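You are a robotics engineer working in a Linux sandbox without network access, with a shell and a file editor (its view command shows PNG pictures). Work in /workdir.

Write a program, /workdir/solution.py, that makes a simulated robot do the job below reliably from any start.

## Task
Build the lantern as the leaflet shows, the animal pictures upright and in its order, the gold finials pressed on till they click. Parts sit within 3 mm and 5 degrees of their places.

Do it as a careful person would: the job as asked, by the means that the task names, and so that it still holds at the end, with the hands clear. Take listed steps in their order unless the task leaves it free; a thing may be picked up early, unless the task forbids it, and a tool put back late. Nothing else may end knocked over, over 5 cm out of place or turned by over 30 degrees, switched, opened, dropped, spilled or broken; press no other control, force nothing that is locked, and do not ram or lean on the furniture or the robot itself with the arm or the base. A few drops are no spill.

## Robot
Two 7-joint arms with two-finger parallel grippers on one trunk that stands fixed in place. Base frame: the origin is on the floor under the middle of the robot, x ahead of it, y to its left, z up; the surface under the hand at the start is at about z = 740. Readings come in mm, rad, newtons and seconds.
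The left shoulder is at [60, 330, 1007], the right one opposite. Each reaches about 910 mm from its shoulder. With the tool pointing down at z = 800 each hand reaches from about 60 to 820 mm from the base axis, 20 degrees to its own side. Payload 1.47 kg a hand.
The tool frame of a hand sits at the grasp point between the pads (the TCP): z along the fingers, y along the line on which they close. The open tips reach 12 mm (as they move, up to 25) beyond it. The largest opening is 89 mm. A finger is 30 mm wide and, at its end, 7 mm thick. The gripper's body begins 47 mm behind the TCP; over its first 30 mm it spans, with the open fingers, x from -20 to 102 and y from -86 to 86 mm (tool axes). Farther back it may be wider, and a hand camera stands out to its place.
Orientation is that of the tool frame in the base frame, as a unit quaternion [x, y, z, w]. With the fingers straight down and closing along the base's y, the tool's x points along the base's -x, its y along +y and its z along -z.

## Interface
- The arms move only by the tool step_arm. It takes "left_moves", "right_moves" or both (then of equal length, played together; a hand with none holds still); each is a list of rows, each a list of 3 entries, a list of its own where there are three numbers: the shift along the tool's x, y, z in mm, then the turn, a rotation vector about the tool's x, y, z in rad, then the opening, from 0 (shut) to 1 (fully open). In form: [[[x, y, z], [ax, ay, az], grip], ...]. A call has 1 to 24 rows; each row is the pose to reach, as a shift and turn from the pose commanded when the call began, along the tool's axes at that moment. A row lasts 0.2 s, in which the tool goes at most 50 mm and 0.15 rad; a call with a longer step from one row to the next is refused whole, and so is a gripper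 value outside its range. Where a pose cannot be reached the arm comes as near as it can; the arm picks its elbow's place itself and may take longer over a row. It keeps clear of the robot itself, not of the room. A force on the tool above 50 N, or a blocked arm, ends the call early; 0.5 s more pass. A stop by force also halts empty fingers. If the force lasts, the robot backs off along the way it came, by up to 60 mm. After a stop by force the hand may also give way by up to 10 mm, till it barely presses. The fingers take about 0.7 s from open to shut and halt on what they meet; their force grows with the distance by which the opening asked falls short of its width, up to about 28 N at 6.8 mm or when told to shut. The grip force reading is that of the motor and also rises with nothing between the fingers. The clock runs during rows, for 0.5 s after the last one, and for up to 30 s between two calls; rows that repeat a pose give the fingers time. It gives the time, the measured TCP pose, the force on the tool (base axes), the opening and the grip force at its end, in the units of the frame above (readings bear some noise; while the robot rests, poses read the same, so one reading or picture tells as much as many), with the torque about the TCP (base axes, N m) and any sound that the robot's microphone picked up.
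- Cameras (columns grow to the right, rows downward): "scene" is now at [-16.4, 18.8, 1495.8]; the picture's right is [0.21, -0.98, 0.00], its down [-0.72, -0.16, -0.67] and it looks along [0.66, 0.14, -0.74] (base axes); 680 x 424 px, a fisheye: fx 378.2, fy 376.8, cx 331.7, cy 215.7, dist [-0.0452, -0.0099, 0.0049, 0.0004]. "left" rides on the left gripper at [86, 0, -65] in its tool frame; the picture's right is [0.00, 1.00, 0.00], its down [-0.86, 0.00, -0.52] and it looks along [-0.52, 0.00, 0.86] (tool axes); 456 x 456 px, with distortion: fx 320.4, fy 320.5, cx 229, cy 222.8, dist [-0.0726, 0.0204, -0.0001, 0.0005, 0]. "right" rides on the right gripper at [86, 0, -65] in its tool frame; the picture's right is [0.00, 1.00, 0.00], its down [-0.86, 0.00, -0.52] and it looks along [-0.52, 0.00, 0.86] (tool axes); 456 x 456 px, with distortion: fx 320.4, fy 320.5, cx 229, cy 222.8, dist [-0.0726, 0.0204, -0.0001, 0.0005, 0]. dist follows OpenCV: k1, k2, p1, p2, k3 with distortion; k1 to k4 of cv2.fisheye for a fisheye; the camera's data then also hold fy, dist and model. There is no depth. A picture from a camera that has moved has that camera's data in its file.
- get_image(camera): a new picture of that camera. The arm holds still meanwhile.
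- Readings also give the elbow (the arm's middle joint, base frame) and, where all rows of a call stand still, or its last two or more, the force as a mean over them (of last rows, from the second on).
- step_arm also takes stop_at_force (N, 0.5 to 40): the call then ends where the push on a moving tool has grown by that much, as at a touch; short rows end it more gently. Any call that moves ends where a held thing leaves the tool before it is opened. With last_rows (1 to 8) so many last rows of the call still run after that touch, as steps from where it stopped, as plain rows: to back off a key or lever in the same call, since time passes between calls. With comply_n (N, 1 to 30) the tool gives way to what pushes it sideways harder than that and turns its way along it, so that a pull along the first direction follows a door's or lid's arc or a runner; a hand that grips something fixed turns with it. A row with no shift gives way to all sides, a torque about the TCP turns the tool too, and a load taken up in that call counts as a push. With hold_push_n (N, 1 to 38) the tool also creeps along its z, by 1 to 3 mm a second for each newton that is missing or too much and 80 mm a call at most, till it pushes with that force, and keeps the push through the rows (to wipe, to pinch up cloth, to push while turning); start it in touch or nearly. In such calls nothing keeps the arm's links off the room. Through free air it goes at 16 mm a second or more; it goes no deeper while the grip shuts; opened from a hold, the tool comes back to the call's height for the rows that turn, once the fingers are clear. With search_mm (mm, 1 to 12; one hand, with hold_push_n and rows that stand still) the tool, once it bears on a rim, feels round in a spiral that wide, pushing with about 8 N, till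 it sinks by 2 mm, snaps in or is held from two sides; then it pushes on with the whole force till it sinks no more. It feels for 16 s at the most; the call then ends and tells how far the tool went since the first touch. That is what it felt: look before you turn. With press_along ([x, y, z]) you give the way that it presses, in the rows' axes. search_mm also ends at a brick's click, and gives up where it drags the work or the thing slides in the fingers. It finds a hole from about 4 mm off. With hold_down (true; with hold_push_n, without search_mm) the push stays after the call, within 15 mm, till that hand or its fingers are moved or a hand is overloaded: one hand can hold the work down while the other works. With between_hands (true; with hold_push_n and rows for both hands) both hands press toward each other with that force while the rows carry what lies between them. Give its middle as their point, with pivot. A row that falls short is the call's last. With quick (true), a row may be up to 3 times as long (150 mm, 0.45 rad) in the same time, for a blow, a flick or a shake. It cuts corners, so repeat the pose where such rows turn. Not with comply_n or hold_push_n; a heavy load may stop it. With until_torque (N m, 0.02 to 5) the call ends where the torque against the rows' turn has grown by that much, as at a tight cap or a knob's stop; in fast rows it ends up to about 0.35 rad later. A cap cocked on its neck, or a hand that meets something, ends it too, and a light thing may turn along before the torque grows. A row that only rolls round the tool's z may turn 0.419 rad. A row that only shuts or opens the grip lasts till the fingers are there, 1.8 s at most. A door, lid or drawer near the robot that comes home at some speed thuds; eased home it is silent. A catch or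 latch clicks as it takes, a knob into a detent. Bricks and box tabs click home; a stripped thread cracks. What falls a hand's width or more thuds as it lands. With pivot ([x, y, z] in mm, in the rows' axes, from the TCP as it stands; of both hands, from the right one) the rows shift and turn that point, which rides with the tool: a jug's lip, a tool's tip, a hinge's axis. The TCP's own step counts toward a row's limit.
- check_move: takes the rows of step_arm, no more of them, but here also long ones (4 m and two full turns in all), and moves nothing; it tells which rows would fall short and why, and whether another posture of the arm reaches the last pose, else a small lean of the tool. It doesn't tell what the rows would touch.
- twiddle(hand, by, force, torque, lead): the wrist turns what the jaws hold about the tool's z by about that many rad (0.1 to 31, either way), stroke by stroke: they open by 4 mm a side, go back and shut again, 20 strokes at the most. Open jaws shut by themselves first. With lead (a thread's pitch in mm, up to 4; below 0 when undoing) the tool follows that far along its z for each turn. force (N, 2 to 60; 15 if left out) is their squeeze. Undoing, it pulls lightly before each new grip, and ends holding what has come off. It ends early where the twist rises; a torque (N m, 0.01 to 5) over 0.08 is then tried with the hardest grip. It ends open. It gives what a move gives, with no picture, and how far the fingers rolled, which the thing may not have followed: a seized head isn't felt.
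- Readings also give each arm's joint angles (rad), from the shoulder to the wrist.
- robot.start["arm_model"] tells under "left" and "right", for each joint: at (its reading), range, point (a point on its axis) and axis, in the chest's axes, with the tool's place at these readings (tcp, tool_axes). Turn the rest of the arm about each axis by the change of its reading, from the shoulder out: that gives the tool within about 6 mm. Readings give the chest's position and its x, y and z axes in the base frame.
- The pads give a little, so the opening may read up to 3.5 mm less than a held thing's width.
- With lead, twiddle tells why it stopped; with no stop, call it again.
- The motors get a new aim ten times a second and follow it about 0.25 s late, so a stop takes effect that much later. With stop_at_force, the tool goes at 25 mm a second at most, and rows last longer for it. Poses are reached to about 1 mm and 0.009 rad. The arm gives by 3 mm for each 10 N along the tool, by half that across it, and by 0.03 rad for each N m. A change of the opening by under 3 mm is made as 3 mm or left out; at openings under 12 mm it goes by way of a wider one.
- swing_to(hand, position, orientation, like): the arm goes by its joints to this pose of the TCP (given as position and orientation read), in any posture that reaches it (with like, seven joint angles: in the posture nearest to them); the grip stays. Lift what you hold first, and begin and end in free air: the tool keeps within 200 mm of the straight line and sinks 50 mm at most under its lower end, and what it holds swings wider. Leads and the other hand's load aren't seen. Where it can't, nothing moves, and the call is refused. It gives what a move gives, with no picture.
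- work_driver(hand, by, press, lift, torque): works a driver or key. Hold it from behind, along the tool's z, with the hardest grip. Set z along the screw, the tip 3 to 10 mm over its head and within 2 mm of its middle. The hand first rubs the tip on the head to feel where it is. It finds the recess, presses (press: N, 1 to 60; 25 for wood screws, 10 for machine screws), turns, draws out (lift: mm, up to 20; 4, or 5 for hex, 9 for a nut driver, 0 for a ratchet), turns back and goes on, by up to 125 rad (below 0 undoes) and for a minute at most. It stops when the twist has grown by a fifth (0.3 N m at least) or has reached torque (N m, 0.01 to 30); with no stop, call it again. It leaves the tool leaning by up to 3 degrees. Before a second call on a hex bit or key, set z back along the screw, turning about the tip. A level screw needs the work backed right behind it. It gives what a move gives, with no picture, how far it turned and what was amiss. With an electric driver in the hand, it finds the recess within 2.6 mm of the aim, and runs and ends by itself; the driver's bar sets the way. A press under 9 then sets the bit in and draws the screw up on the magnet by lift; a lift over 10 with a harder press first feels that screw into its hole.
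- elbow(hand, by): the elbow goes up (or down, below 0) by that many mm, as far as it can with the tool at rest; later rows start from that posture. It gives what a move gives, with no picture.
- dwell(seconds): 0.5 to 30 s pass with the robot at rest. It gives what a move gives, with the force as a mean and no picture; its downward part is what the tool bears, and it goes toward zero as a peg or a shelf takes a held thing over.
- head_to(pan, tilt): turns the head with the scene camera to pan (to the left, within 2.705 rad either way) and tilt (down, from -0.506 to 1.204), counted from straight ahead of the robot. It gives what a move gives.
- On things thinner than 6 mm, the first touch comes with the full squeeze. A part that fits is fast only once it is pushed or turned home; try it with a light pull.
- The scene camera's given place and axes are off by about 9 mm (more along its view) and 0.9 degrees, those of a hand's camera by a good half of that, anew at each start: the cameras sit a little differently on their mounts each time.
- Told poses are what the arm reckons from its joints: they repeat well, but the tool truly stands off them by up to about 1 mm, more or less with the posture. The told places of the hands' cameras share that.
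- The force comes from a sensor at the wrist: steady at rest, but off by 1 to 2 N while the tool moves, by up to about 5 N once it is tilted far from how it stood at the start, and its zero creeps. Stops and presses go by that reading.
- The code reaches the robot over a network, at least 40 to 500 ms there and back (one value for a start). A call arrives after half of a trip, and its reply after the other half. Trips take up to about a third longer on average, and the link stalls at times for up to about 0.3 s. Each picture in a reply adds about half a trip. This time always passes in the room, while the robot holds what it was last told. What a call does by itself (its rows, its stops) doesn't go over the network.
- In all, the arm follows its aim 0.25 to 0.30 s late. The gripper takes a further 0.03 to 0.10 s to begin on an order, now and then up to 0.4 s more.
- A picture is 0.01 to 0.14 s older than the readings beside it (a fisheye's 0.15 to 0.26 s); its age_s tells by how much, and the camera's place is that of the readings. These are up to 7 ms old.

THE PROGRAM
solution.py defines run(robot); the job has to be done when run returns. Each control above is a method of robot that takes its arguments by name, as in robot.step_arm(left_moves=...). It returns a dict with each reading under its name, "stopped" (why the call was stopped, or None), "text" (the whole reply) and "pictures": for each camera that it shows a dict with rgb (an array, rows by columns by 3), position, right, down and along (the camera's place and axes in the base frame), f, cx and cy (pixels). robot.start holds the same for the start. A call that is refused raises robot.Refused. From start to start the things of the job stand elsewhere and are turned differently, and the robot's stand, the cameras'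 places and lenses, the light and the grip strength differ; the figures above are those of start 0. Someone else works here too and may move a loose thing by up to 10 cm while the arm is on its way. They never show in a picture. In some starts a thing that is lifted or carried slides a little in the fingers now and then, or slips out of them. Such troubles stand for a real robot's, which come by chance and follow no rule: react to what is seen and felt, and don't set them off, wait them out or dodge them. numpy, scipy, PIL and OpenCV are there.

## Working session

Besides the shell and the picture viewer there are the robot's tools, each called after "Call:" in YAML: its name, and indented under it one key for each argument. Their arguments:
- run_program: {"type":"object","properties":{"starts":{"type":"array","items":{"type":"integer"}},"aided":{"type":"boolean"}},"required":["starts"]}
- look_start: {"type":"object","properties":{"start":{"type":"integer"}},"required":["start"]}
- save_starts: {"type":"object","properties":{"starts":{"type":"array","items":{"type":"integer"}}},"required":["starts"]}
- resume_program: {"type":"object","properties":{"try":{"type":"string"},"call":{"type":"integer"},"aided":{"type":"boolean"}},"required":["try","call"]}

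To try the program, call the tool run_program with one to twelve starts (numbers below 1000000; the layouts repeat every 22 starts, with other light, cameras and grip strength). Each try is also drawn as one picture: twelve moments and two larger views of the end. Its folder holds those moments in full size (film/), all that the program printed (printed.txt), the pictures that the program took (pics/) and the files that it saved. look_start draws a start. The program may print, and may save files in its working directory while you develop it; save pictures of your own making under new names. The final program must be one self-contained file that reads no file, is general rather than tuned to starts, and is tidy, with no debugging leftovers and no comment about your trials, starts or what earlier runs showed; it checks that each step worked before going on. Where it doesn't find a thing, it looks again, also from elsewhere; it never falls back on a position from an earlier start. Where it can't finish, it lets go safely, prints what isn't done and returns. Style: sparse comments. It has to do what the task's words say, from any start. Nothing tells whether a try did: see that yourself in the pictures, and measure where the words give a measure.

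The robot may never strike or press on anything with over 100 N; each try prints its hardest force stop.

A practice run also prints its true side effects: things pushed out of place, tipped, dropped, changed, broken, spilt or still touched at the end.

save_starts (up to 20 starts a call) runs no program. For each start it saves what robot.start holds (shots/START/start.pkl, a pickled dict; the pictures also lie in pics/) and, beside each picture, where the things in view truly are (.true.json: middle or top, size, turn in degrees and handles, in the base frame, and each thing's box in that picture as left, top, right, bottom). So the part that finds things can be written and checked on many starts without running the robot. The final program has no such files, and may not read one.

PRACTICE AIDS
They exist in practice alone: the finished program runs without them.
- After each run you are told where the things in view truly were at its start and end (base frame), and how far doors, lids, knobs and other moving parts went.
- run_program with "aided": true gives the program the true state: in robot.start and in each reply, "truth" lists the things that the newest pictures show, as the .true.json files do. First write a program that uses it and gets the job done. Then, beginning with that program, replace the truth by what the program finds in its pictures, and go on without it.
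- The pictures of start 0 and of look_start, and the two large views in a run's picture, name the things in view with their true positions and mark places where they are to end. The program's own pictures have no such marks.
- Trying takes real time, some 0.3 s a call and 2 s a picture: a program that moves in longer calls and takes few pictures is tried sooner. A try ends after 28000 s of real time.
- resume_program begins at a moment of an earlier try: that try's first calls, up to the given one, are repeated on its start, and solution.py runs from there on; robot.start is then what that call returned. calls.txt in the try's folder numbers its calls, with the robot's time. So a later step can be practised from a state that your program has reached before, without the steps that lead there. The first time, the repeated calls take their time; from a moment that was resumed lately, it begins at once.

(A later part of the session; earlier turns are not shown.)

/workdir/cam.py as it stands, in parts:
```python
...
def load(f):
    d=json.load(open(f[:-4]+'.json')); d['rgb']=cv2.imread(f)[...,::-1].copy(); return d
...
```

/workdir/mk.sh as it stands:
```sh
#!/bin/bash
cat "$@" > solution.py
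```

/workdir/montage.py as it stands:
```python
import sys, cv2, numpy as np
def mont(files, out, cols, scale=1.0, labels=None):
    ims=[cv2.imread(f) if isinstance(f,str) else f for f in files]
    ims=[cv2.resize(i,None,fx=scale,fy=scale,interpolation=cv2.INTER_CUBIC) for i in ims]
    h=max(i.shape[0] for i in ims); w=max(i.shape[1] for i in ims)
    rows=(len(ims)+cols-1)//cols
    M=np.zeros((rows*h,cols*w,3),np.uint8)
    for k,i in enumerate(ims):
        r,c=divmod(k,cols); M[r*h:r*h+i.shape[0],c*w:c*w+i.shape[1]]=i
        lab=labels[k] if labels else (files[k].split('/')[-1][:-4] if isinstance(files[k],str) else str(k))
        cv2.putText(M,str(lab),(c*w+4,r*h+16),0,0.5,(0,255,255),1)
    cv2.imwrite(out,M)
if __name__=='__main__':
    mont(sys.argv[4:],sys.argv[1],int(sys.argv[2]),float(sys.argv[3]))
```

Call:
run_program:
  starts: [0]

```text
start 0: the program ran to its end; ended at 96 s after 68 calls; force stops 0; side effects: none; picture: runs/006_start0/film.png
truly, at the start (base frame, mm): electric candle middle [666.0, 199.0, 778.0], turned 113.0 degrees; grooved post middle [693.0, 441.0, 828.0], turned -85.0 degrees; grooved post middle [698.0, 391.0, 828.0], turned -85.0 degrees; grooved post middle [702.0, 341.0, 828.0], turned -85.0 degrees; grooved post middle [707.0, 292.0, 828.0], turned -85.0 degrees; rabbit pane middle [625.0, 685.0, 794.0], turned -79.0 degrees; fret rail middle [475.0, -93.0, 751.0], turned 3.0 degrees; dog pane middle [648.0, 567.0, 794.0], turned -79.0 degrees; fret rail middle [477.0, -202.0, 751.0], turned 171.0 degrees; cat pane middle [605.0, -45.0, 794.0], turned -93.0 degrees; fret rail middle [617.0, -308.0, 751.0], turned 125.0 degrees; bear pane middle [599.0, -165.0, 794.0], turned -93.0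 degrees; fret rail middle [493.0, -8.0, 751.0], turned 175.0 degrees; top frame middle [483.0, 436.0, 761.0], turned -99.0 degrees; lantern roof middle [396.0, 673.0, 770.0], turned 4.0 degrees; gold finial middle [413.0, 271.0, 749.0], turned -57.0 degrees
truly, at the end (base frame, mm): electric candle middle [666.0, 199.0, 778.0], turned 113.0 degrees; grooved post middle [693.0, 441.0, 828.0], turned -85.0 degrees; grooved post middle [698.0, 391.0, 828.0], turned -85.0 degrees; grooved post middle [702.0, 341.0, 828.0], turned -85.0 degrees; grooved post middle [707.0, 292.0, 828.0], turned -85.0 degrees; rabbit pane middle [625.0, 685.0, 794.0], turned -79.0 degrees; fret rail middle [475.0, -93.0, 751.0], turned 3.0 degrees; dog pane middle [648.0, 567.0, 794.0], turned -79.0 degrees; fret rail middle [477.0, -202.0, 751.0], turned 171.0 degrees; cat pane middle [605.0, -45.0, 794.0], turned -93.0 degrees; fret rail middle [617.0, -308.0, 751.0], turned 125.0 degrees; bear pane middle [599.0, -165.0, 794.0], turned -93.0 degrees; fret rail middle [493.0, -8.0, 751.0], turned 175.0 degrees; top frame middle [483.0, 436.0, 761.0], turned -99.0 degrees; lantern roof middle [396.0, 673.0, 770.0], turned 4.0 degrees; gold finial middle [413.0, 271.0, 749.0], turned -57.0 degrees
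 61.6 dp [ 0.8  0.9 -0.8] dr [0. 0. 0.] F [-0.2, 0.1, -0.4] gap 88.7 0.0 [ 1.15  0.09 -0.46  2.62  0.1   0.45 -2.54] None
yaw0.5 65.1 dp [ 1.   0.1 -0.1] dr [ 0.    0.   -0.05] F [-0.4, 0.4, 0.1] gap 88.7 0.0 [ 0.94 -0.26 -0.56  2.17 -0.14  1.19 -2.2 ] None
yaw1.0 66.7 dp [1.1 0.4 0. ] dr [0.   0.   0.09] F [-0.2, 0.2, -0.2] gap 88.7 0.0 [ 0.86 -0.24 -0.5   2.17 -0.12  1.19 -1.71] None
yaw1.5 68.2 dp [ 1.  -0.3  0.4] dr [-0.16  0.01  0.01] F [0.0, -0.1, 0.1] gap 88.7 0.0 [ 0.79 -0.24 -0.43  2.17 -0.1   1.19 -1.23] None
yaw2.0 69.8 dp [ 0.8 -0.3 -0.5] dr [0.   0.   0.16] F [-0.1, 0.3, 0.0] gap 88.7 0.0 [ 0.73 -0.23 -0.37  2.17 -0.09  1.18 -0.74] None
yaw2.5 71.3 dp [ 0.7 -0.3  0. ] dr [-0.04 -0.11  0.04] F [-0.2, 0.4, -0.1] gap 88.7 0.1 [ 0.66 -0.23 -0.31  2.17 -0.07  1.19 -0.26] None
yaw3.0 72.9 dp [ 0.7  0.  -0.2] dr [-0.01 -0.11  0.09] F [0.0, 0.2, 0.1] gap 88.7 0.1 [ 0.6  -0.22 -0.26  2.17 -0.06  1.18  0.23] None
yaw3.5 74.4 dp [ 0.9  0.2 -0.1] dr [-0.11 -0.02  0.2 ] F [-0.1, 0.0, 0.1] gap 88.7 0.1 [ 0.61 -0.22 -0.26  2.17 -0.06  1.18  0.73] None
yaw4.0 76.0 dp [ 0.9 -0.4 -0.2] dr [-0.1  -0.05 -0.15] F [0.0, 0.2, 0.0] gap 88.7 0.1 [ 0.55 -0.22 -0.21  2.17 -0.05  1.18  1.22] None
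yaw4.5 77.5 dp [1.  0.2 0. ] dr [-0.02 -0.16  0.15] F [0.0, 0.5, 0.3] gap 88.7 0.1 [ 0.48 -0.22 -0.15  2.17 -0.04  1.18  1.71] None
yaw5.0 79.1 dp [0.7 0.1 0.1] dr [ 0.02 -0.16 -0.22] F [0.2, 0.1, -0.3] gap 88.7 0.1 [ 0.43 -0.22 -0.1   2.17 -0.02  1.18  2.2 ] None
yaw5.5 80.6 dp [1.  0.3 0.1] dr [ 0.06 -0.15  0.21] F [0.5, 0.2, -0.1] gap 88.7 0.1 [ 0.37 -0.21 -0.04  2.17 -0.01  1.18  2.69] None
time_s: 88.0
left_position: [499.9, 300.2, 1000.1]
left_orientation: [0.001, 1.0, -0.001, -0.001]
left_force: [-0.4, 0.6, 0.0]
left_moment: [-0.09, -0.04, 0.01]
left_finger_gap: 88.7
left_grasp_force: 0.1
left_joint angles: [0.255, -0.115, -0.18, 2.07, -0.021, 1.187, -3.058]
left_elbow: [79.0, 335.0, 1304.1]
right_position: [399
time_s: 95.7
left_position: [499.7, 300.5, 1000.3]
left_orientation: [0.001, 1.0, 0.0, 0.0]
left_force: [0.0, 0.4, 0.0]
left_moment: [-0.06, 0.0, 0.0]
left_finger_gap: 88.7
left_grasp_force: 0.1
left_joint angles: [-0.942, -0.206, 0.941, 2.07, 0.178, 1.199, 3.061]
left_elbow: [76.9, 281.0, 1300.0]
right_position: [399.8, -299.9,
dict_keys(['stopped', 'text', 'left hand would fall short', 'pictures']) left hand would fall short: row 1 (row 1: joint 7 at its end (1 is at the shoulder); short by 161.0 mm and 0.0 rad; no clear posture reaches the last pose from here)
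```

```bash
cd /workdir; head -c 5500 runs/006_start0/printed.txt
```

```text
go 4.8 dp [0.1 0.1 0.2] dr [0. 0. 0.] F [0.0, 0.3, 0.3] gap 88.7 0.1 [ 1.18 -0.13 -0.57  2.36 -0.09  0.89 -2.48] None
dwell 6.0 dp [0.2 0.3 0.3] dr [0. 0. 0.] F [-0.4, 0.1, -0.1] gap 88.7 0.1 [ 1.18 -0.13 -0.57  2.37 -0.09  0.89 -2.48] None
dwell 7.7 dp [0.2 0.3 0.3] dr [0. 0. 0.] F [-0.1, 0.2, -0.1] gap 88.7 0.0 [ 1.18 -0.13 -0.57  2.37 -0.09  0.89 -2.48] None
+1x 8.6 dp [0.3 0.6 0.2] dr [0.   0.   0.11] F [-0.1, 0.1, 0.1] gap 88.7 0.0 [ 1.18 -0.13 -0.57  2.36 -0.09  0.89 -2.48] None
+.5y 9.6 dp [0.2 0.  0.2] dr [0.   0.   0.11] F [-0.1, 0.3, 0.2] gap 88.7 0.1 [ 1.18 -0.13 -0.57  2.36 -0.09  0.89 -2.48] None
+.3z 10.5 dp [ 0.2  0.  -0.1] dr [0.   0.   0.11] F [-0.2, 0.2, 0.1] gap 88.7 0.1 [ 1.18 -0.13 -0.57  2.36 -0.09  0.89 -2.48] None
30 11.5 dp [-0.2 -0.2  0.1] dr [-0.11 -0.11  0.  ] F [-0.1, 0.0, 0.2] gap 88.7 0.0 [ 1.15 -0.2  -0.56  2.49 -0.14  0.82 -2.45] None
dwell 13.2 dp [-0.1 -0.3  0.2] dr [0.   0.   0.11] F [0.3, -0.1, 0.0] gap 88.7 0.2 [ 1.15 -0.19 -0.57  2.48 -0.14  0.83 -2.45] None
g1.00 14.1 dp [-0.1 -0.4  0.2] dr [0.   0.   0.11] F [0.0, 0.1, 0.2] gap 88.7 0.0 [ 1.15 -0.19 -0.57  2.48 -0.14  0.83 -2.45] None
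g0.75 17.6 dp [-0.1 -0.4  0.2] dr [0.   0.   0.11] F [0.0, 0.0, -0.1] gap 66.8 0.0 [ 1.15 -0.19 -0.57  2.48 -0.14  0.83 -2.45] None
g0.50 20.7 dp [ 0.  -0.4  0.2] dr [0.   0.   0.11] F [0.0, -0.2, 0.1] gap 44.8 0.0 [ 1.15 -0.19 -0.57  2.48 -0.14  0.83 -2.45] None
g0.25 23.6 dp [-0.1 -0.4  0.2] dr [0.   0.   0.11] F [-0.3, 0.0, 0.4] gap 22.0 0.0 [ 1.15 -0.19 -0.57  2.48 -0.14  0.83 -2.45] None
g0.12 26.5 dp [-0.1 -0.4  0.2] dr [0.   0.   0.11] F [0.0, 0.2, 0.1] gap 10.8 0.0 [ 1.15 -0.19 -0.57  2.48 -0.14  0.83 -2.45] None
g0.00 29.4 dp [-0.1 -0.4  0.2] dr [0.   0.   0.11] F [-0.1, 0.1, 0.0] gap 0.0 22.6 [ 1.15 -0.19 -0.57  2.48 -0.14  0.83 -2.45] None
stopped stopped in row 9 (left hand): the force on the tool changed by as much as was asked; the commanded pose now lies on the row's line, as far along as the tool got
[350.5, 100.0, 764.6] [-0.2, 0.3, -0.1] stopped in row 9 (left hand): the force on the tool changed by as much as was asked; the commanded pose now lies on the row's line, as far along as the tool got
time_s: 35.9
left_position: [350.5, 100.0, 764.6]
left_orientation: [-0.001, 1.0, 0.0, 0.0]
left_force: [-0.2, 0.3, -0.1]
left_moment: [-0.04, -0.04, 0.01]
left_finger_gap: 0.0
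left_grasp_force: 22.9
left_joint angles: [1.183, 0.126, -0.49, 2.611, 0.143, 0.424, -2.576]
left_elbow: [113.9, 262.9, 1292.1]
right_position: [399.8, -299.9, 1059.9]
right_orientation: [0.0, 1.0, 0.0, 0.0]
right_force: [-0.3, 0.0, 0.3]
right_moment: [-0.02, -0.05, -0.01]
right_finger_gap: 0.0
right_grasp_force: 22.8
right_joint angles: [0.305, -0.478, -0.171, 2.22, -0.079, 1.393, -2.972]
right_elbow: [-22.0, -365.0, 1291.0]
left joints allow a turn about the tool's z of: [0.524, -6.283]
chest position: [-0.0, -0.2, 1007.0]
chest axes: [[1.0, 0.0, 0.0], [0.0, 1.0, 0.0], [0.0, 0.0, 1.0]]
head pan, tilt: [0.216, 0.833]
stopped in row 9 (left hand): the force on the tool changed by as much as was asked; the commanded pose now lies on the row's line, as far along as the tool got
dwell 37.6 dp [ 0.  -0.1 -0.1] dr [0. 0. 0.] F [-0.2, 0.5, 0.3] gap 0.0 22.8 [ 1.18  0.13 -0.49  2.61  0.14  0.42 -2.58] None
up 38.6 dp [-0.1  0.6  0. ] dr [-0.11 -0.    0.  ] F [-0.1, 0.4, -0.3] gap 0.0 23.0 [ 1.19  0.05 -0.51  2.61  0.05  0.49 -2.51] None
stopped stopped in row 9 (left hand): the force on the tool changed by as much as was asked; the commanded pose now lies on the row's line, as far along as the tool got
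[349.5, 100.0, 765.4] [0.0, 0.2, 0.1] stopped in row 9 (left hand): the force on the tool changed by as much as was asked; the commanded pose now lies on the row's line, as far along as the tool got
dwell 44.8 dp [0.1 0.1 0. ] dr [0. 0. 0.] F [-0.1, 0.6, -0.1] gap 22.0 0.1 [ 1.18  0.12 -0.48  2.62  0.13  0.43 -2.57] None
up 45.8 dp [ 0.1  0.2 -0.4] dr [-0.11 -0.11 -0.  ] F [0.1, 0.1, 0.1] gap 22.0 0.0 [ 1.18  0.04 -0.5   2.61  0.05  0.49 -2.5 ] None
stopped stopped in row 10 (left hand): the force on the tool changed by as much as was asked; the commanded pose now lies on the row's line, as far along as the tool got
[350.0, 100.0, 763.8] [-0.2, 0.3, 0.7] stopped in row 10 (left hand): the force on the tool changed by as much as was asked; the commanded pose now lies on the row's line, as far along as the tool got
dwell 52.2 dp [0. 0. 0.] dr [0. 0. 0.] F [0.2, 0.4, 0.3] gap 44.8 0.4 [ 1.16  0.13 -0.47  2.61  0.14  0.42 -2.57] None
up 53.1 dp [-0.3  0.8 -0.5] dr [-0.11 -0.    0.  ] F [-0.1, 0.5, -0.3] gap 44.8 0.0 [ 1.17  0.05 -0.49  2.62  0.05  0.48 -2.51] None
stopped stopped in row 13 (left hand): the force on the tool changed by as much as was asked; the commanded pose now lies on the row's line, as far along as the tool got
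[349.5, 99.9, 752.4] [0.2, 0.0, 0.5] stopped in row 13 (left hand): the force on the tool changed by as much as was asked; the commanded pose now lies on the row's line, as far along as the tool got
dwell 60.7 dp [-0.1  0.   0. ] dr [0. 0. 0.] F [0.0, 0.1, 0.1] gap 88.7 0.1 [ 1.14  0.17 -0.43  2.61  0.19  0.39 -2.61] None
up 61.6 dp [ 0.8  0.9 -0.8] dr [0. 0. 0.] F [-0.2, 0.1, -0.4] gap 88.7 0.0 [ 1.15  0.09 -0.46  2.62  0.1   0.45 -2.54] None
yaw0.5 65.1 dp [ 1.   0.1 -0.1] dr [ 0.    0.   -0.05] F [-0.4, 0.4, 0.1] gap 88.7 0.0 [ 0.94 -0.26 -0.56  2.17 -0.14  1.19 -2.2 ] None
yaw1.0 66.7 dp [1.1 0.4 0. ] dr [0.   0.   0.09] F [-0.2, 0.2, -0.2] gap 88.7 0.0 [ 0.86 -0.24 -0.5   2.1
```

```bash
cd /workdir; python3 -c "
from montage import *
import glob
fs=sorted(f for f in glob.glob('runs/006_start0/pics/*left.png') if '000_' not in f)
I=[cv2.imread(f)[::-1,::-1].copy() for f in fs]
I=[(255*(i/255.)**0.6).astype(np.uint8)[:260] for i in I]
mont(I[:9],'pics/m1.png',3,1.4,[f[-13:] for f in fs[:9]])
"
```

```text
(no output)
```

View /workdir/pics/m1.png

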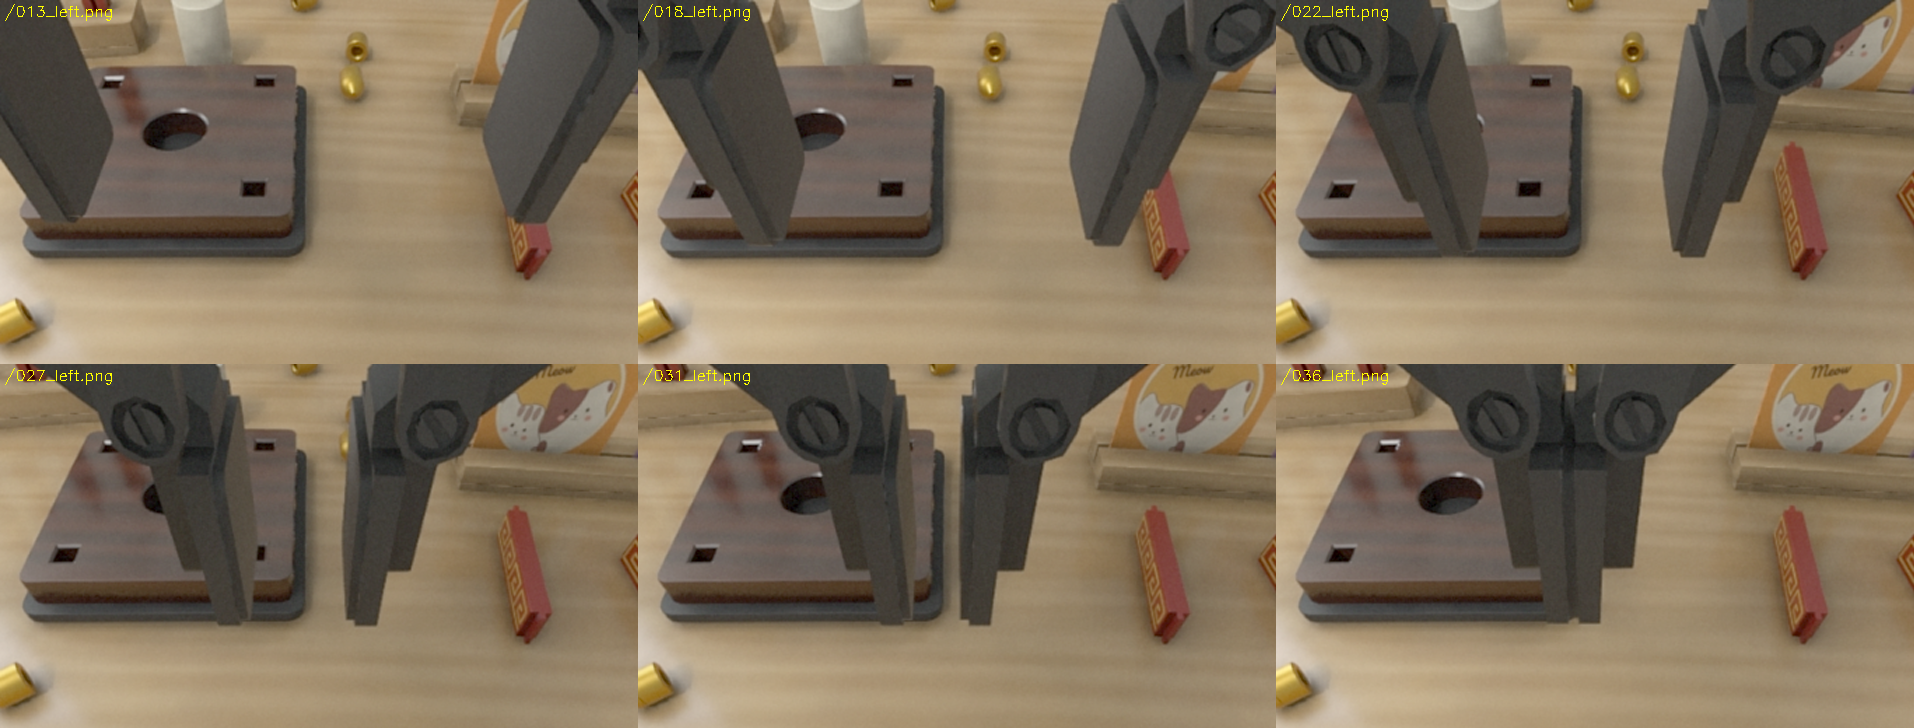

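```bash
cd /workdir; python3 - <<'E'
import pickle,numpy as np
from scipy.spatial.transform import Rotation as Rot
np.set_printoptions(precision=2,suppress=True,linewidth=170)
for s in range(0,22,2):
    d=pickle.load(open(f'shots/{s}/start.pkl','rb'))
    o=[]
    for h in ('left','right'):
        c=d['pictures'][h]; R=Rot.from_quat(d[h+'_orientation']).as_matrix()
        C=np.c_[c['right'],c['down'],c['along']]
        o+=[R.T@(c['position']-d[h+'_position']),np.degrees(Rot.from_matrix(R.T@C).as_euler('zyx')),c['f'],c['cx'],c['cy'],c['dist'][0],c['rgb'].shape[0]]
    print(s,*o, d['pictures']['scene']['f'])
E
python3 -c "
from montage import *
I=[cv2.imread(f'shots/{s}/pics/000_left.png')[::-1,::-1][40:200,40:200].copy() for s in (0,3,5,8,11,14,17,20)]
mont(I,'pics/m1.png',4,2.6)
"
```

```text
0 [ 86.6  -0.2 -65.5] [ 89.99 -31.15  -0.01] 320.4 229.0 222.8 -0.0726 456 [ 86.8  -1.4 -65.5] [ 90.08 -31.17  -0.01] 320.4 229.0 222.8 -0.0726 456 378.2
2 [ 85.77  -0.37 -65.17] [ 89.98 -31.12  -0.03] 320.4 229.0 222.8 -0.0726 456 [ 85.4  -0.1 -65.1] [ 90.04 -31.18  -0.01] 320.4 229.0 222.8 -0.0726 456 378.2
4 [ 87.03  -0.53 -65.23] [ 89.85 -31.18  -0.05] 320.4 229.0 222.8 -0.0726 456 [ 87.03  -1.25 -65.33] [ 89.8  -31.21  -0.04] 320.4 229.0 222.8 -0.0726 456 378.2
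6 [ 86.2    0.67 -65.3 ] [ 90.03 -31.19   0.  ] 320.4 229.0 222.8 -0.0726 456 [ 86.6   1.4 -65.5] [ 90.05 -31.18  -0.04] 320.4 229.0 222.8 -0.0726 456 378.2
8 [ 86.4   0.8 -65.4] [ 90.2  -31.15   0.13] 320.4 229.0 222.8 -0.0726 456 [ 87.4   0.7 -65.6] [ 90.19 -31.17   0.07] 320.4 229.0 222.8 -0.0726 456 378.2
10 [ 85.7   0.  -65.5] [ 90.04 -31.06   0.03] 320.4 229.0 222.8 -0.0726 456 [ 85.2   0.5 -65.6] [ 90.05 -31.08   0.09] 320.4 229.0 222.8 -0.0726 456 378.2
12 [ 86.7   0.5 -65.1] [ 90.04 -31.08  -0.02] 320.4 229.0 222.8 -0.0726 456 [ 88.   -0.2 -65.2] [ 89.98 -31.13  -0.1 ] 320.4 229.0 222.8 -0.0726 456 378.2
14 [ 85.7   0.5 -65.1] [ 90.06 -31.08   0.06] 320.4 229.0 222.8 -0.0726 456 [ 86.2   1.2 -65.4] [ 90.05 -31.06   0.01] 320.4 229.0 222.8 -0.0726 456 378.2
16 [ 87.1  -0.4 -65.4] [ 89.91 -31.19  -0.16] 320.4 229.0 222.8 -0.0726 456 [ 86.57  -1.3  -65.47] [ 89.98 -31.15  -0.02] 320.4 229.0 222.8 -0.0726 456 378.2
18 [ 86.8  -0.3 -65.3] [ 90.02 -31.13   0.06] 320.4 229.0 222.8 -0.0726 456 [ 86.7  -1.3 -65.4] [ 90.01 -31.19   0.09] 320.4 229.0 222.8 -0.0726 456 378.2
20 [ 86.    0.  -65.1] [ 90.01 -31.12  -0.05] 320.4 229.0 222.8 -0.0726 456 [ 85.1    0.33 -64.7 ] [ 89.93 -31.11  -0.11] 320.4 229.0 222.8 -0.0726 456 378.2
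```

View /workdir/pics/m1.png

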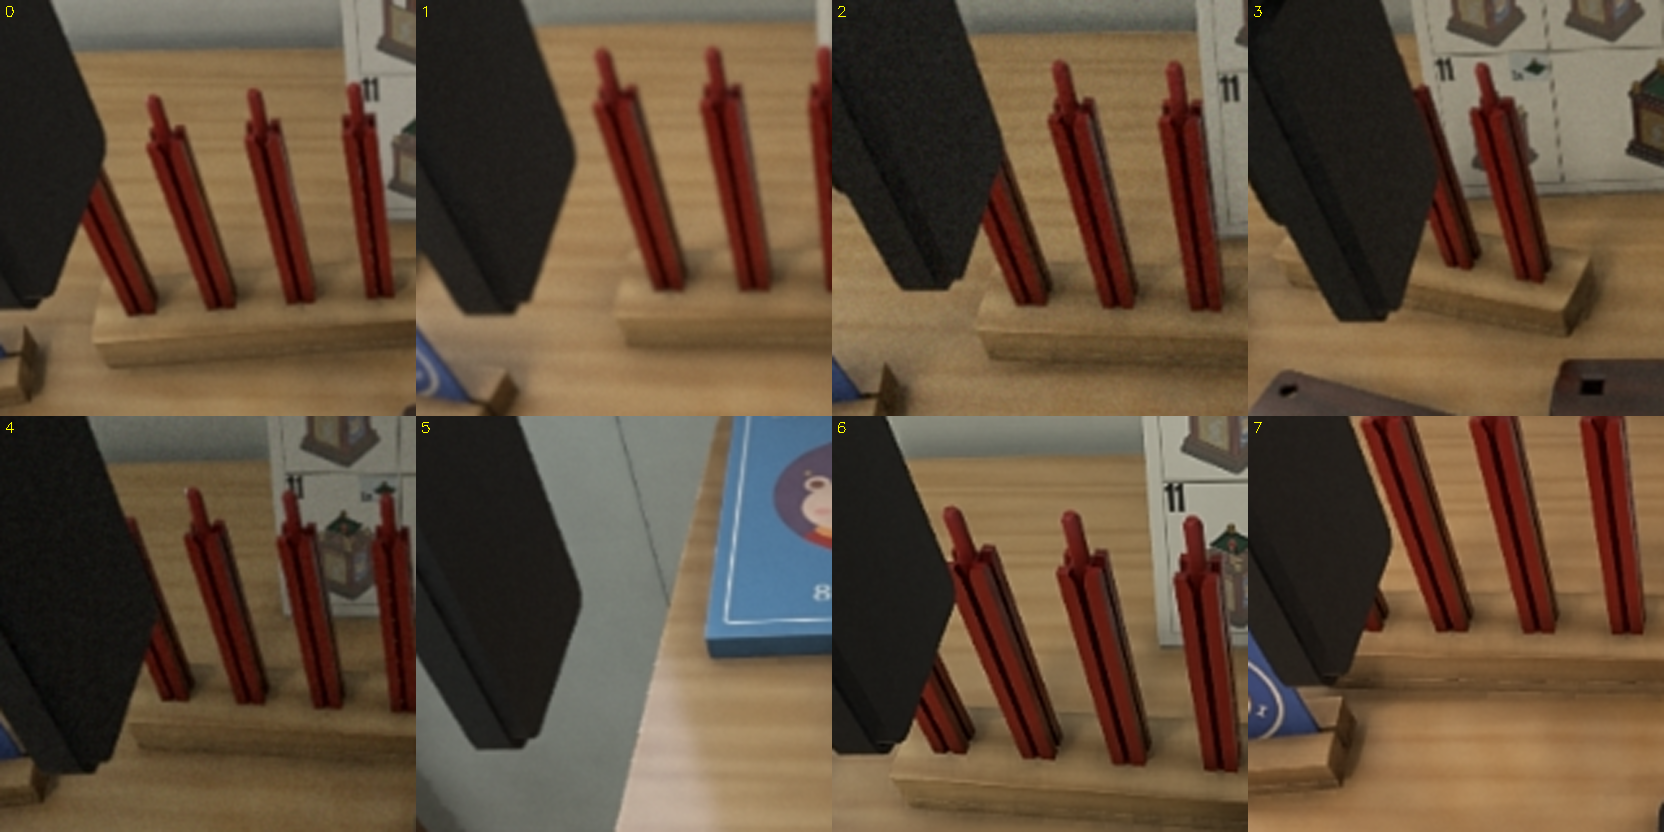

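```bash
cd /workdir
cat > a_core.py <<'E'
import cv2
import numpy as np
from scipy.spatial.transform import Rotation

TABLE = 740.0
FULL_GAP = 89.0
EX, EY, EZ = np.eye(3)
DOWN = np.diag([-1.0, 1.0, -1.0])
rad = np.radians


class Trouble(Exception):
    """A step did not work and may be tried again."""


class Lost(Trouble):
    """The held part left the fingers."""


# ---------------------------------------------------------------- geometry

def vec(*v):
    return np.array(v, float)


def norm(v):
    return float(np.sqrt(np.dot(v, v)))


def unit(v):
    return np.asarray(v, float) / norm(v)


def cross(a, b):
    return vec(a[1] * b[2] - a[2] * b[1], a[2] * b[0] - a[0] * b[2], a[0] * b[1] - a[1] * b[0])


def rot(v):
    return cv2.Rodrigues(np.asarray(v, float))[0]


def rotvec(R):
    return Rotation.from_matrix(R).as_rotvec()


def wrap(a, period=2 * np.pi):
    return (a + period / 2) % period - period / 2


def angle(a, b):
    return float(np.arctan2(norm(cross(a, b)), np.dot(a, b)))


def align(a, b):
    """Rotation vector of the shortest turn that takes direction a to b."""
    c = cross(a, b)
    return c / norm(c) * angle(a, b) if norm(c) > 1e-9 else np.zeros(3)


def heading(v):
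    return float(np.arctan2(v[1], v[0]))


def pose(p=(0, 0, 0), R=None):
    T = np.eye(4)
    T[:3, 3] = p
    if R is not None:
        T[:3, :3] = R
    return T


def shift(x=0.0, y=0.0, z=0.0):
    return pose((x, y, z))


def turn(v):
    return pose(R=rot(v))


def level(p, yaw):
    return pose(p, rot(yaw * EZ))


def inv(T):
    return pose(-T[:3, :3].T @ T[:3, 3], T[:3, :3].T)


def apply(T, points):
    return np.asarray(points, float) @ T[:3, :3].T + T[:3, 3]


def pos(T):
    return T[:3, 3].copy()


def yaw_of(T):
    return heading(T[:3, 0])


def tilt_of(T):
    return angle(T[:3, 2], EZ)


def raised(T, dz):
    return shift(z=dz) @ T


def from_above(p, yaw, pitch=0.0, roll=0.0):
    """Tool pose with the camera side toward yaw; pitch > 0 lifts the camera side."""
    return pose(p, rot((yaw + np.pi) * EZ) @ DOWN @ rot(pitch * EY) @ rot(roll * EX))


def between(A, B, n, laps=0):
    """n poses from A to B; the spin about the tool's axis takes `laps` extra turns."""
    lean_a, lean_b = align(-EZ, A[:3, 2]), align(-EZ, B[:3, 2])
    spin_a = heading(rot(-lean_a) @ A[:3, 0])
    spin = wrap(heading(rot(-lean_b) @ B[:3, 0]) - spin_a) + 2 * np.pi * laps
    return [pose(pos(A) + (pos(B) - pos(A)) * s,
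                 rot(lean_a + (lean_b - lean_a) * s) @ rot((spin_a + spin * s + np.pi) * EZ) @ DOWN)
            for s in np.arange(1, n + 1) / n]


def apart(A, B):
    return norm(pos(A) - pos(B)), norm(rotvec(A[:3, :3].T @ B[:3, :3]))


# ---------------------------------------------------------------- arms

class Chain:
    """Forward and inverse kinematics of one arm."""

    def __init__(self, model, chest):
        self.at = np.array(model['at'])
        self.low, self.high = np.array(model['range']).T
        self.points = np.array(model['point']) + chest
        self.axes = np.array([unit(a) for a in model['axis']])
        self.tool = pose(np.array(model['tcp']) + chest, rot(rotvec(np.array(model['tool_axes']).T)))
        self.shoulder = self.points[0]
        self.hand = np.sign(self.axes[0][2])

    def forward(self, q):
        R, t = np.eye(3), np.zeros(3)
        points, axes = np.empty((7, 3)), np.empty((7, 3))
        for i in range(7):
            points[i], axes[i] = R @ self.points[i] + t, R @ self.axes[i]
            R = R @ rot(self.axes[i] * (q[i] - self.at[i]))
            t = points[i] - R @ self.points[i]
        return pose(t, R) @ self.tool, points, axes

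    def solve(self, T, q, steps=25):
        """Joint angles for T with the elbow up, the last joint unbounded; None if out of reach."""
        q = np.array(q, float)
        for i in range(steps):
            now, points, axes = self.forward(q)
            e = np.r_[(pos(T) - pos(now)) / 300, cv2.Rodrigues(T[:3, :3] @ now[:3, :3].T)[0].ravel()]
            if norm(e) < 1e-3 and i > 1:
                return q
            J = np.vstack([np.cross(axes, pos(now) - points).T / 300, axes.T])
            back = J.T @ np.linalg.inv(J @ J.T + 1e-4 * np.eye(6))
            relax = np.zeros(7)
            relax[2] = -0.5 * q[2] * (i < 8)
            dq = back @ (e - J @ relax) + relax
            q += dq * min(1.0, 0.6 / (np.abs(dq).max() + 1e-9))
            q[:6] = np.clip(q[:6], self.low[:6] + 0.03, self.high[:6] - 0.03)
            q[3] = max(q[3], 0.62)
        return None

    def posture(self, T):
        """The usual posture for T, or None."""
        out = pos(T) - 250 * T[:3, 2] - self.shoulder
        if norm(out) > 730:
            return None
        q = vec(self.hand * heading(out), 0.3, 0, 1.6, 0, 1.25, 0)
        now = self.forward(q)[0]
        q[6] = -self.hand * wrap(heading(rot(-align(-EZ, T[:3, 2])) @ T[:3, 0]) - yaw_of(now))
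        q = self.solve(T, q)
        if q is not None:
            q[6] = wrap(q[6])
        return q


class Arm:
    def __init__(self, bot, name):
        start = bot.robot.start
        self.bot, self.name = bot, name
        self.chain = Chain(start['arm_model'][name], np.array(start['chest position']))
        self.read(start)
        self.aim = self.at
        self.opening = min(FULL_GAP, self.gap)

    def read(self, reply):
        self.at = pose(reply[self.name + '_position'],
                       Rotation.from_quat(reply[self.name + '_orientation']).as_matrix())
        self.q = np.array(reply[self.name + '_joint angles'])
        self.gap = reply[self.name + '_finger_gap']
        self.force = np.array(reply[self.name + '_force'])
        self.moment = np.array(reply[self.name + '_moment'])

    def send(self, poses, **options):
        """One step_arm call through absolute poses."""
        steps = [inv(self.aim) @ T for T in poses]
        grip = float(np.clip(self.opening / FULL_GAP, 0, 1))
        rows = [[pos(S).tolist(), rotvec(S[:3, :3]).tolist(), grip] for S in steps]
        reply = self.bot.call('step_arm', **{self.name + '_moves': rows}, **options)
        free = not options and not reply['stopped'] and norm(self.force) < 2
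        self.aim = self.at if free or reply['stopped'] or apart(self.at, poses[-1])[0] > 12 else poses[-1]
        return reply

    def path(self, A, B, q, step):
        """Poses from A to B, turning the way that keeps the last joint in range."""
        best = None
        for laps in (0, 1, -1):
            probe = [A] + between(A, B, 8, laps)
            n = max(1, int(np.ceil(max(norm(pos(B) - pos(A)) / step,
                                       8 * max(apart(a, b)[1] for a, b in zip(probe, probe[1:])) / 0.135))))
            poses = between(A, B, n, laps)
            track, worst = q, 0.0
            for T in poses[2::3] + poses[-1:]:
                found = self.chain.solve(T, track)
                track = track if found is None else found
                worst = max(worst, abs(track[6]))
            if best is None or worst < best[0] - 0.3:
                best = worst, poses, track
            if worst < np.pi:
                break
        return best[1], best[2]

    def move(self, *goals, step=45.0, opening=None):
        """Go through the goals in straight lines."""
        if opening is not None:
            self.opening = opening
        poses, here, q = [], self.aim, self.q
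        for goal in goals:
            part, q = self.path(here, goal, q, step)
            poses += part
            here = goal
        while poses:
            batch, poses = poses[:24], poses[24:]
            reply = self.send(batch)
            miss = apart(self.at, batch[-1])
            if reply['stopped'] or miss[0] > 4 or miss[1] > 0.04:
                raise Trouble('%s arm did not get there: %s' % (
                    self.name, reply['stopped'] or '%.0f mm short' % miss[0]))

    def grip(self, opening):
        self.opening = opening
        self.send([self.aim])
        return self.gap


class Bot:
    def __init__(self, robot):
        self.robot = robot
        self.left, self.right = Arm(self, 'left'), Arm(self, 'right')
        self.arms = self.left, self.right

    def call(self, name, **arguments):
        reply = getattr(self.robot, name)(**arguments)
        if 'left_position' in reply:
            for arm in self.arms:
                arm.read(reply)
        return reply
E
cat > e1.py <<'E'
import pickle
def run(robot):
    np.set_printoptions(precision=2,suppress=True,linewidth=150)
    bot=Bot(robot); L,R=bot.arms
    log=[]
    def shot(A,tag):
        r=bot.call('get_image',camera=A.name)
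        log.append(dict(tag=tag,hand=A.name,pic=r['pictures'][A.name],at=A.at,q=A.q,gap=A.gap,chest=(r['chest position'],r['chest axes'])))
    def look(A,t,d,yaw,pitch,tag,roll=0,off=0):
        T=from_above(t,rad(yaw),rad(pitch),rad(roll))
        T=T@shift(-86+0.5175*d,off,65-0.8557*d)
        q=A.chain.posture(T)
        if q is None or abs(q[6])>3.0: print('skip',tag,yaw,pitch,q); return
        try: A.move(T)
        except Trouble as e: print(e)
        print(tag,yaw,pitch,pos(T),q,A.q)
        shot(A,tag)
    r=bot.call('get_image',camera='left')
    c=r['pictures']['left']
    B=BASES[int(round(robot.start['left_position'][0]))]
    R.move(from_above((380,-330,1050),rad(120)))
    L.move(from_above((450,250,1050),rad(180)))
    for yaw in (210,260,310,0,50,100,135):
        for pitch,d in ((0,230),(-20,210)) if yaw in (210,135,100,260) else ((0,230),(20,260)):
            look(L,B,d,yaw,pitch,'base')
    L.move(from_above((380,450,1050),rad(120)))
    for yaw,pitch in ((150,-25),(180,-30),(270,-30),(200,-40),(120,-10)):
        look(R,B,280,yaw,pitch,'base')
    pickle.dump(log,open('log.pkl','wb'))
BASES={399:(538,208,770)}
E
./mk.sh a_core.py e1.py
python3 - <<'E'
import pickle,time,numpy as np
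exec(open('a_core.py').read())
np.set_printoptions(precision=2,suppress=True,linewidth=150)
d=pickle.load(open('shots/0/start.pkl','rb'))
for h in ('left','right'):
    c=Chain(d['arm_model'][h],np.array(d['chest position']))
    s=1 if h=='left' else -1
    for yaw,pitch in((0,0),(90,0),(170,0),(-90,0),(0,30),(90,30)):
        t=time.time(); T=from_above((600,200*s,800),rad(yaw),rad(pitch)); print(h,yaw,pitch,T[:3,0],T[:3,2],c.posture(T),round(time.time()-t,4))
E
```

```text
left 0 0 [ 1. -0.  0.] [ 0.  0. -1.] [ 0.24  0.5  -0.    1.88  0.    0.77  0.24] 0.0019
left 90 0 [0. 1. 0.] [ 0.  0. -1.] [ 0.24  0.5  -0.    1.88  0.    0.77  1.81] 0.0014
left 170 0 [-0.98  0.17  0.  ] [ 0.  0. -1.] [ 0.24  0.5  -0.    1.88  0.    0.77 -3.08] 0.0013
left -90 0 [-0. -1.  0.] [ 0.  0. -1.] [ 0.24  0.5  -0.    1.88  0.    0.77 -1.33] 0.0016
left 0 30 [ 0.87 -0.    0.5 ] [ 0.5  -0.   -0.87] [ 0.57  0.41 -0.4   2.3  -0.57 -0.06  0.82] 0.0022
left 90 30 [0.   0.87 0.5 ] [ 0.    0.5  -0.87] [ 0.48  0.65 -0.09  1.65 -0.48  1.11  2.25] 0.0014
right 0 0 [ 1. -0.  0.] [ 0.  0. -1.] [ 0.24  0.5  -0.    1.88  0.    0.77  0.24] 0.0013
right 90 0 [0. 1. 0.] [ 0.  0. -1.] [ 0.24  0.5  -0.    1.88  0.    0.77 -1.33] 0.0016
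right 170 0 [-0.98  0.17  0.  ] [ 0.  0. -1.] [ 0.24  0.5  -0.    1.88  0.    0.77 -2.73] 0.0016
right -90 0 [-0. -1.  0.] [ 0.  0. -1.] [0.24 0.5  0.   1.88 0.   0.77 1.81] 0.0017
right 0 30 [ 0.87 -0.    0.5 ] [ 0.5  -0.   -0.87] [ 0.57  0.41 -0.4   2.3  -0.57 -0.06  0.82] 0.0023
right 90 30 [0.   0.87 0.5 ] [ 0.    0.5  -0.87] [-0.02  0.51  0.11  1.92  0.68  0.8  -2.  ] 0.0018
```

Call:
run_program:
  starts: [0]

```text
start 0: the program crashed; ended at 7 s after 5 calls; force stops 0; side effects: none; picture: runs/007_start0/film.png
truly, at the start (base frame, mm): electric candle middle [666.0, 199.0, 778.0], turned 113.0 degrees; grooved post middle [693.0, 441.0, 828.0], turned -85.0 degrees; grooved post middle [698.0, 391.0, 828.0], turned -85.0 degrees; grooved post middle [702.0, 341.0, 828.0], turned -85.0 degrees; grooved post middle [707.0, 292.0, 828.0], turned -85.0 degrees; rabbit pane middle [625.0, 685.0, 794.0], turned -79.0 degrees; fret rail middle [475.0, -93.0, 751.0], turned 3.0 degrees; dog pane middle [648.0, 567.0, 794.0], turned -79.0 degrees; fret rail middle [477.0, -202.0, 751.0], turned 171.0 degrees; cat pane middle [605.0, -45.0, 794.0], turned -93.0 degrees; fret rail middle [617.0, -308.0, 751.0], turned 125.0 degrees; bear pane middle [599.0, -165.0, 794.0], turned -93.0 degrees; fret rail middle [493.0, -8.0, 751.0], turned 175.0 degrees; top frame middle [483.0, 436.0, 761.0], turned -99.0 degrees; lantern roof middle [396.0, 673.0, 770.0], turned 4.0 degrees; gold finial middle [413.0, 271.0, 749.0], turned -57.0 degrees
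truly, at the end (base frame, mm): electric candle middle [666.0, 199.0, 778.0], turned 113.0 degrees; grooved post middle [693.0, 441.0, 828.0], turned -85.0 degrees; grooved post middle [698.0, 391.0, 828.0], turned -85.0 degrees; grooved post middle [702.0, 341.0, 828.0], turned -85.0 degrees; grooved post middle [707.0, 292.0, 828.0], turned -85.0 degrees; rabbit pane middle [625.0, 685.0, 794.0], turned -79.0 degrees; fret rail middle [475.0, -93.0, 751.0], turned 3.0 degrees; dog pane middle [648.0, 567.0, 794.0], turned -79.0 degrees; fret rail middle [477.0, -202.0, 751.0], turned 171.0 degrees; cat pane middle [605.0, -45.0, 794.0], turned -93.0 degrees; fret rail middle [617.0, -308.0, 751.0], turned 125.0 degrees; bear pane middle [599.0, -165.0, 794.0], turned -93.0 degrees; fret rail middle [493.0, -8.0, 751.0], turned 175.0 degrees; top frame middle [483.0, 436.0, 761.0], turned -99.0 degrees; lantern roof middle [396.0, 673.0, 770.0], turned 4.0 degrees; gold finial middle [413.0, 271.0, 749.0], turned -57.0 degrees
base 210 0 [509.4  191.49 901.81] [ 0.3   0.08 -0.    2.15  0.    0.92 -2.32] [ 1.06  0.1  -0.77  2.15  0.09  0.91 -2.38]
Traceback (most recent call last):
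  File "solution.py", line 287, in run
    look(L,B,d,yaw,pitch,'base')
    ~~~~^^^^^^^^^^^^^^^^^^^^^^^^
  File "solution.py", line 279, in look
    shot(A,tag)
    ~~~~^^^^^^^
  File "solution.py", line 270, in shot
    log.append(dict(tag=tag,hand=A.name,pic=r['pictures'][A.name],at=A.at,q=A.q,gap=A.gap,chest=(r['chest position'],r['chest axes'])))
                                                                                                 ~^^^^^^^^^^^^^^^^^^
KeyError: 'chest position'
```

```bash
cd /workdir; python3 - <<'E'
import pickle,numpy as np,glob
from montage import *
exec(open('a_core.py').read())
np.set_printoptions(precision=2,suppress=True,linewidth=150)
log=pickle.load(open(sorted(glob.glob('runs/*/log.pkl'))[-1],'rb'))
for l in log:
    c=l['pic']; C=pose(c['position'],np.c_[c['right'],c['down'],c['along']]); M=inv(l['at'])@C
    print(l['hand'],pos(M),np.degrees(Rotation.from_matrix(M[:3,:3]).as_euler('zyx')), 'base-frame diff',l['at'][:3,:3]@(pos(M)-[86,0,-65.2]))
mont([l['pic']['rgb'][::-1,::-1,::-1].copy() for l in log],'pics/m1.png',6,0.6)
E
```

```text
Traceback (most recent call last):
  File "<stdin>", line 5, in <module>
IndexError: list index out of range
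```

View /workdir/pics/m1.png

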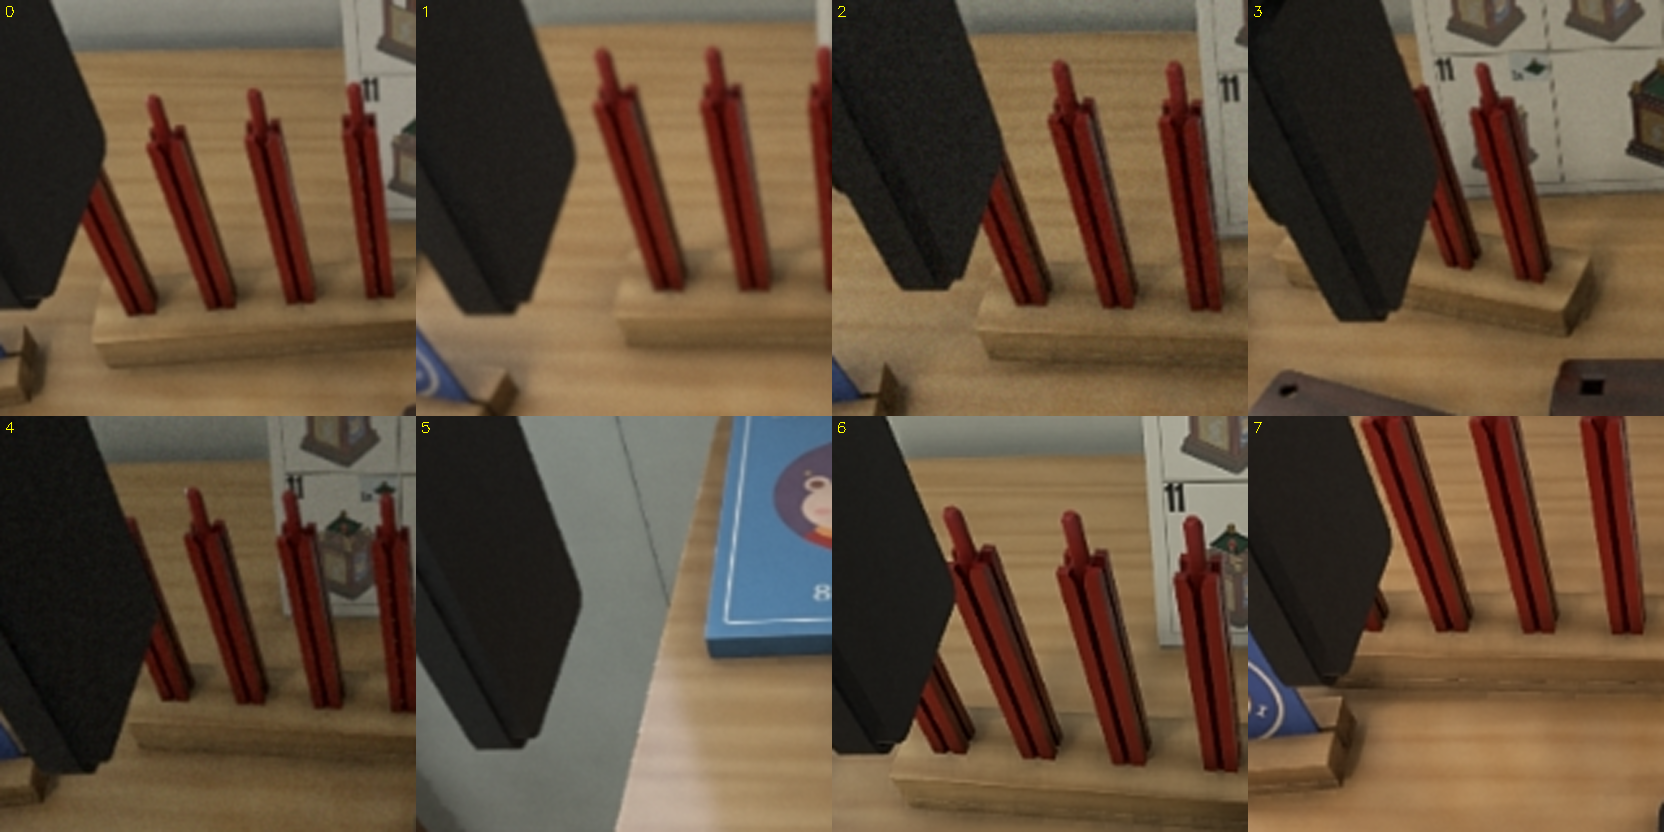

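```bash
cd /workdir; sed -i "s/,chest=(r\['chest position'\],r\['chest axes'\])//; s/    r=bot.call('get_image',camera='left')/    r=bot.call('get_image',camera='left'); print(r.keys())/" e1.py; ./mk.sh a_core.py e1.py
```

```text
(no output)
```

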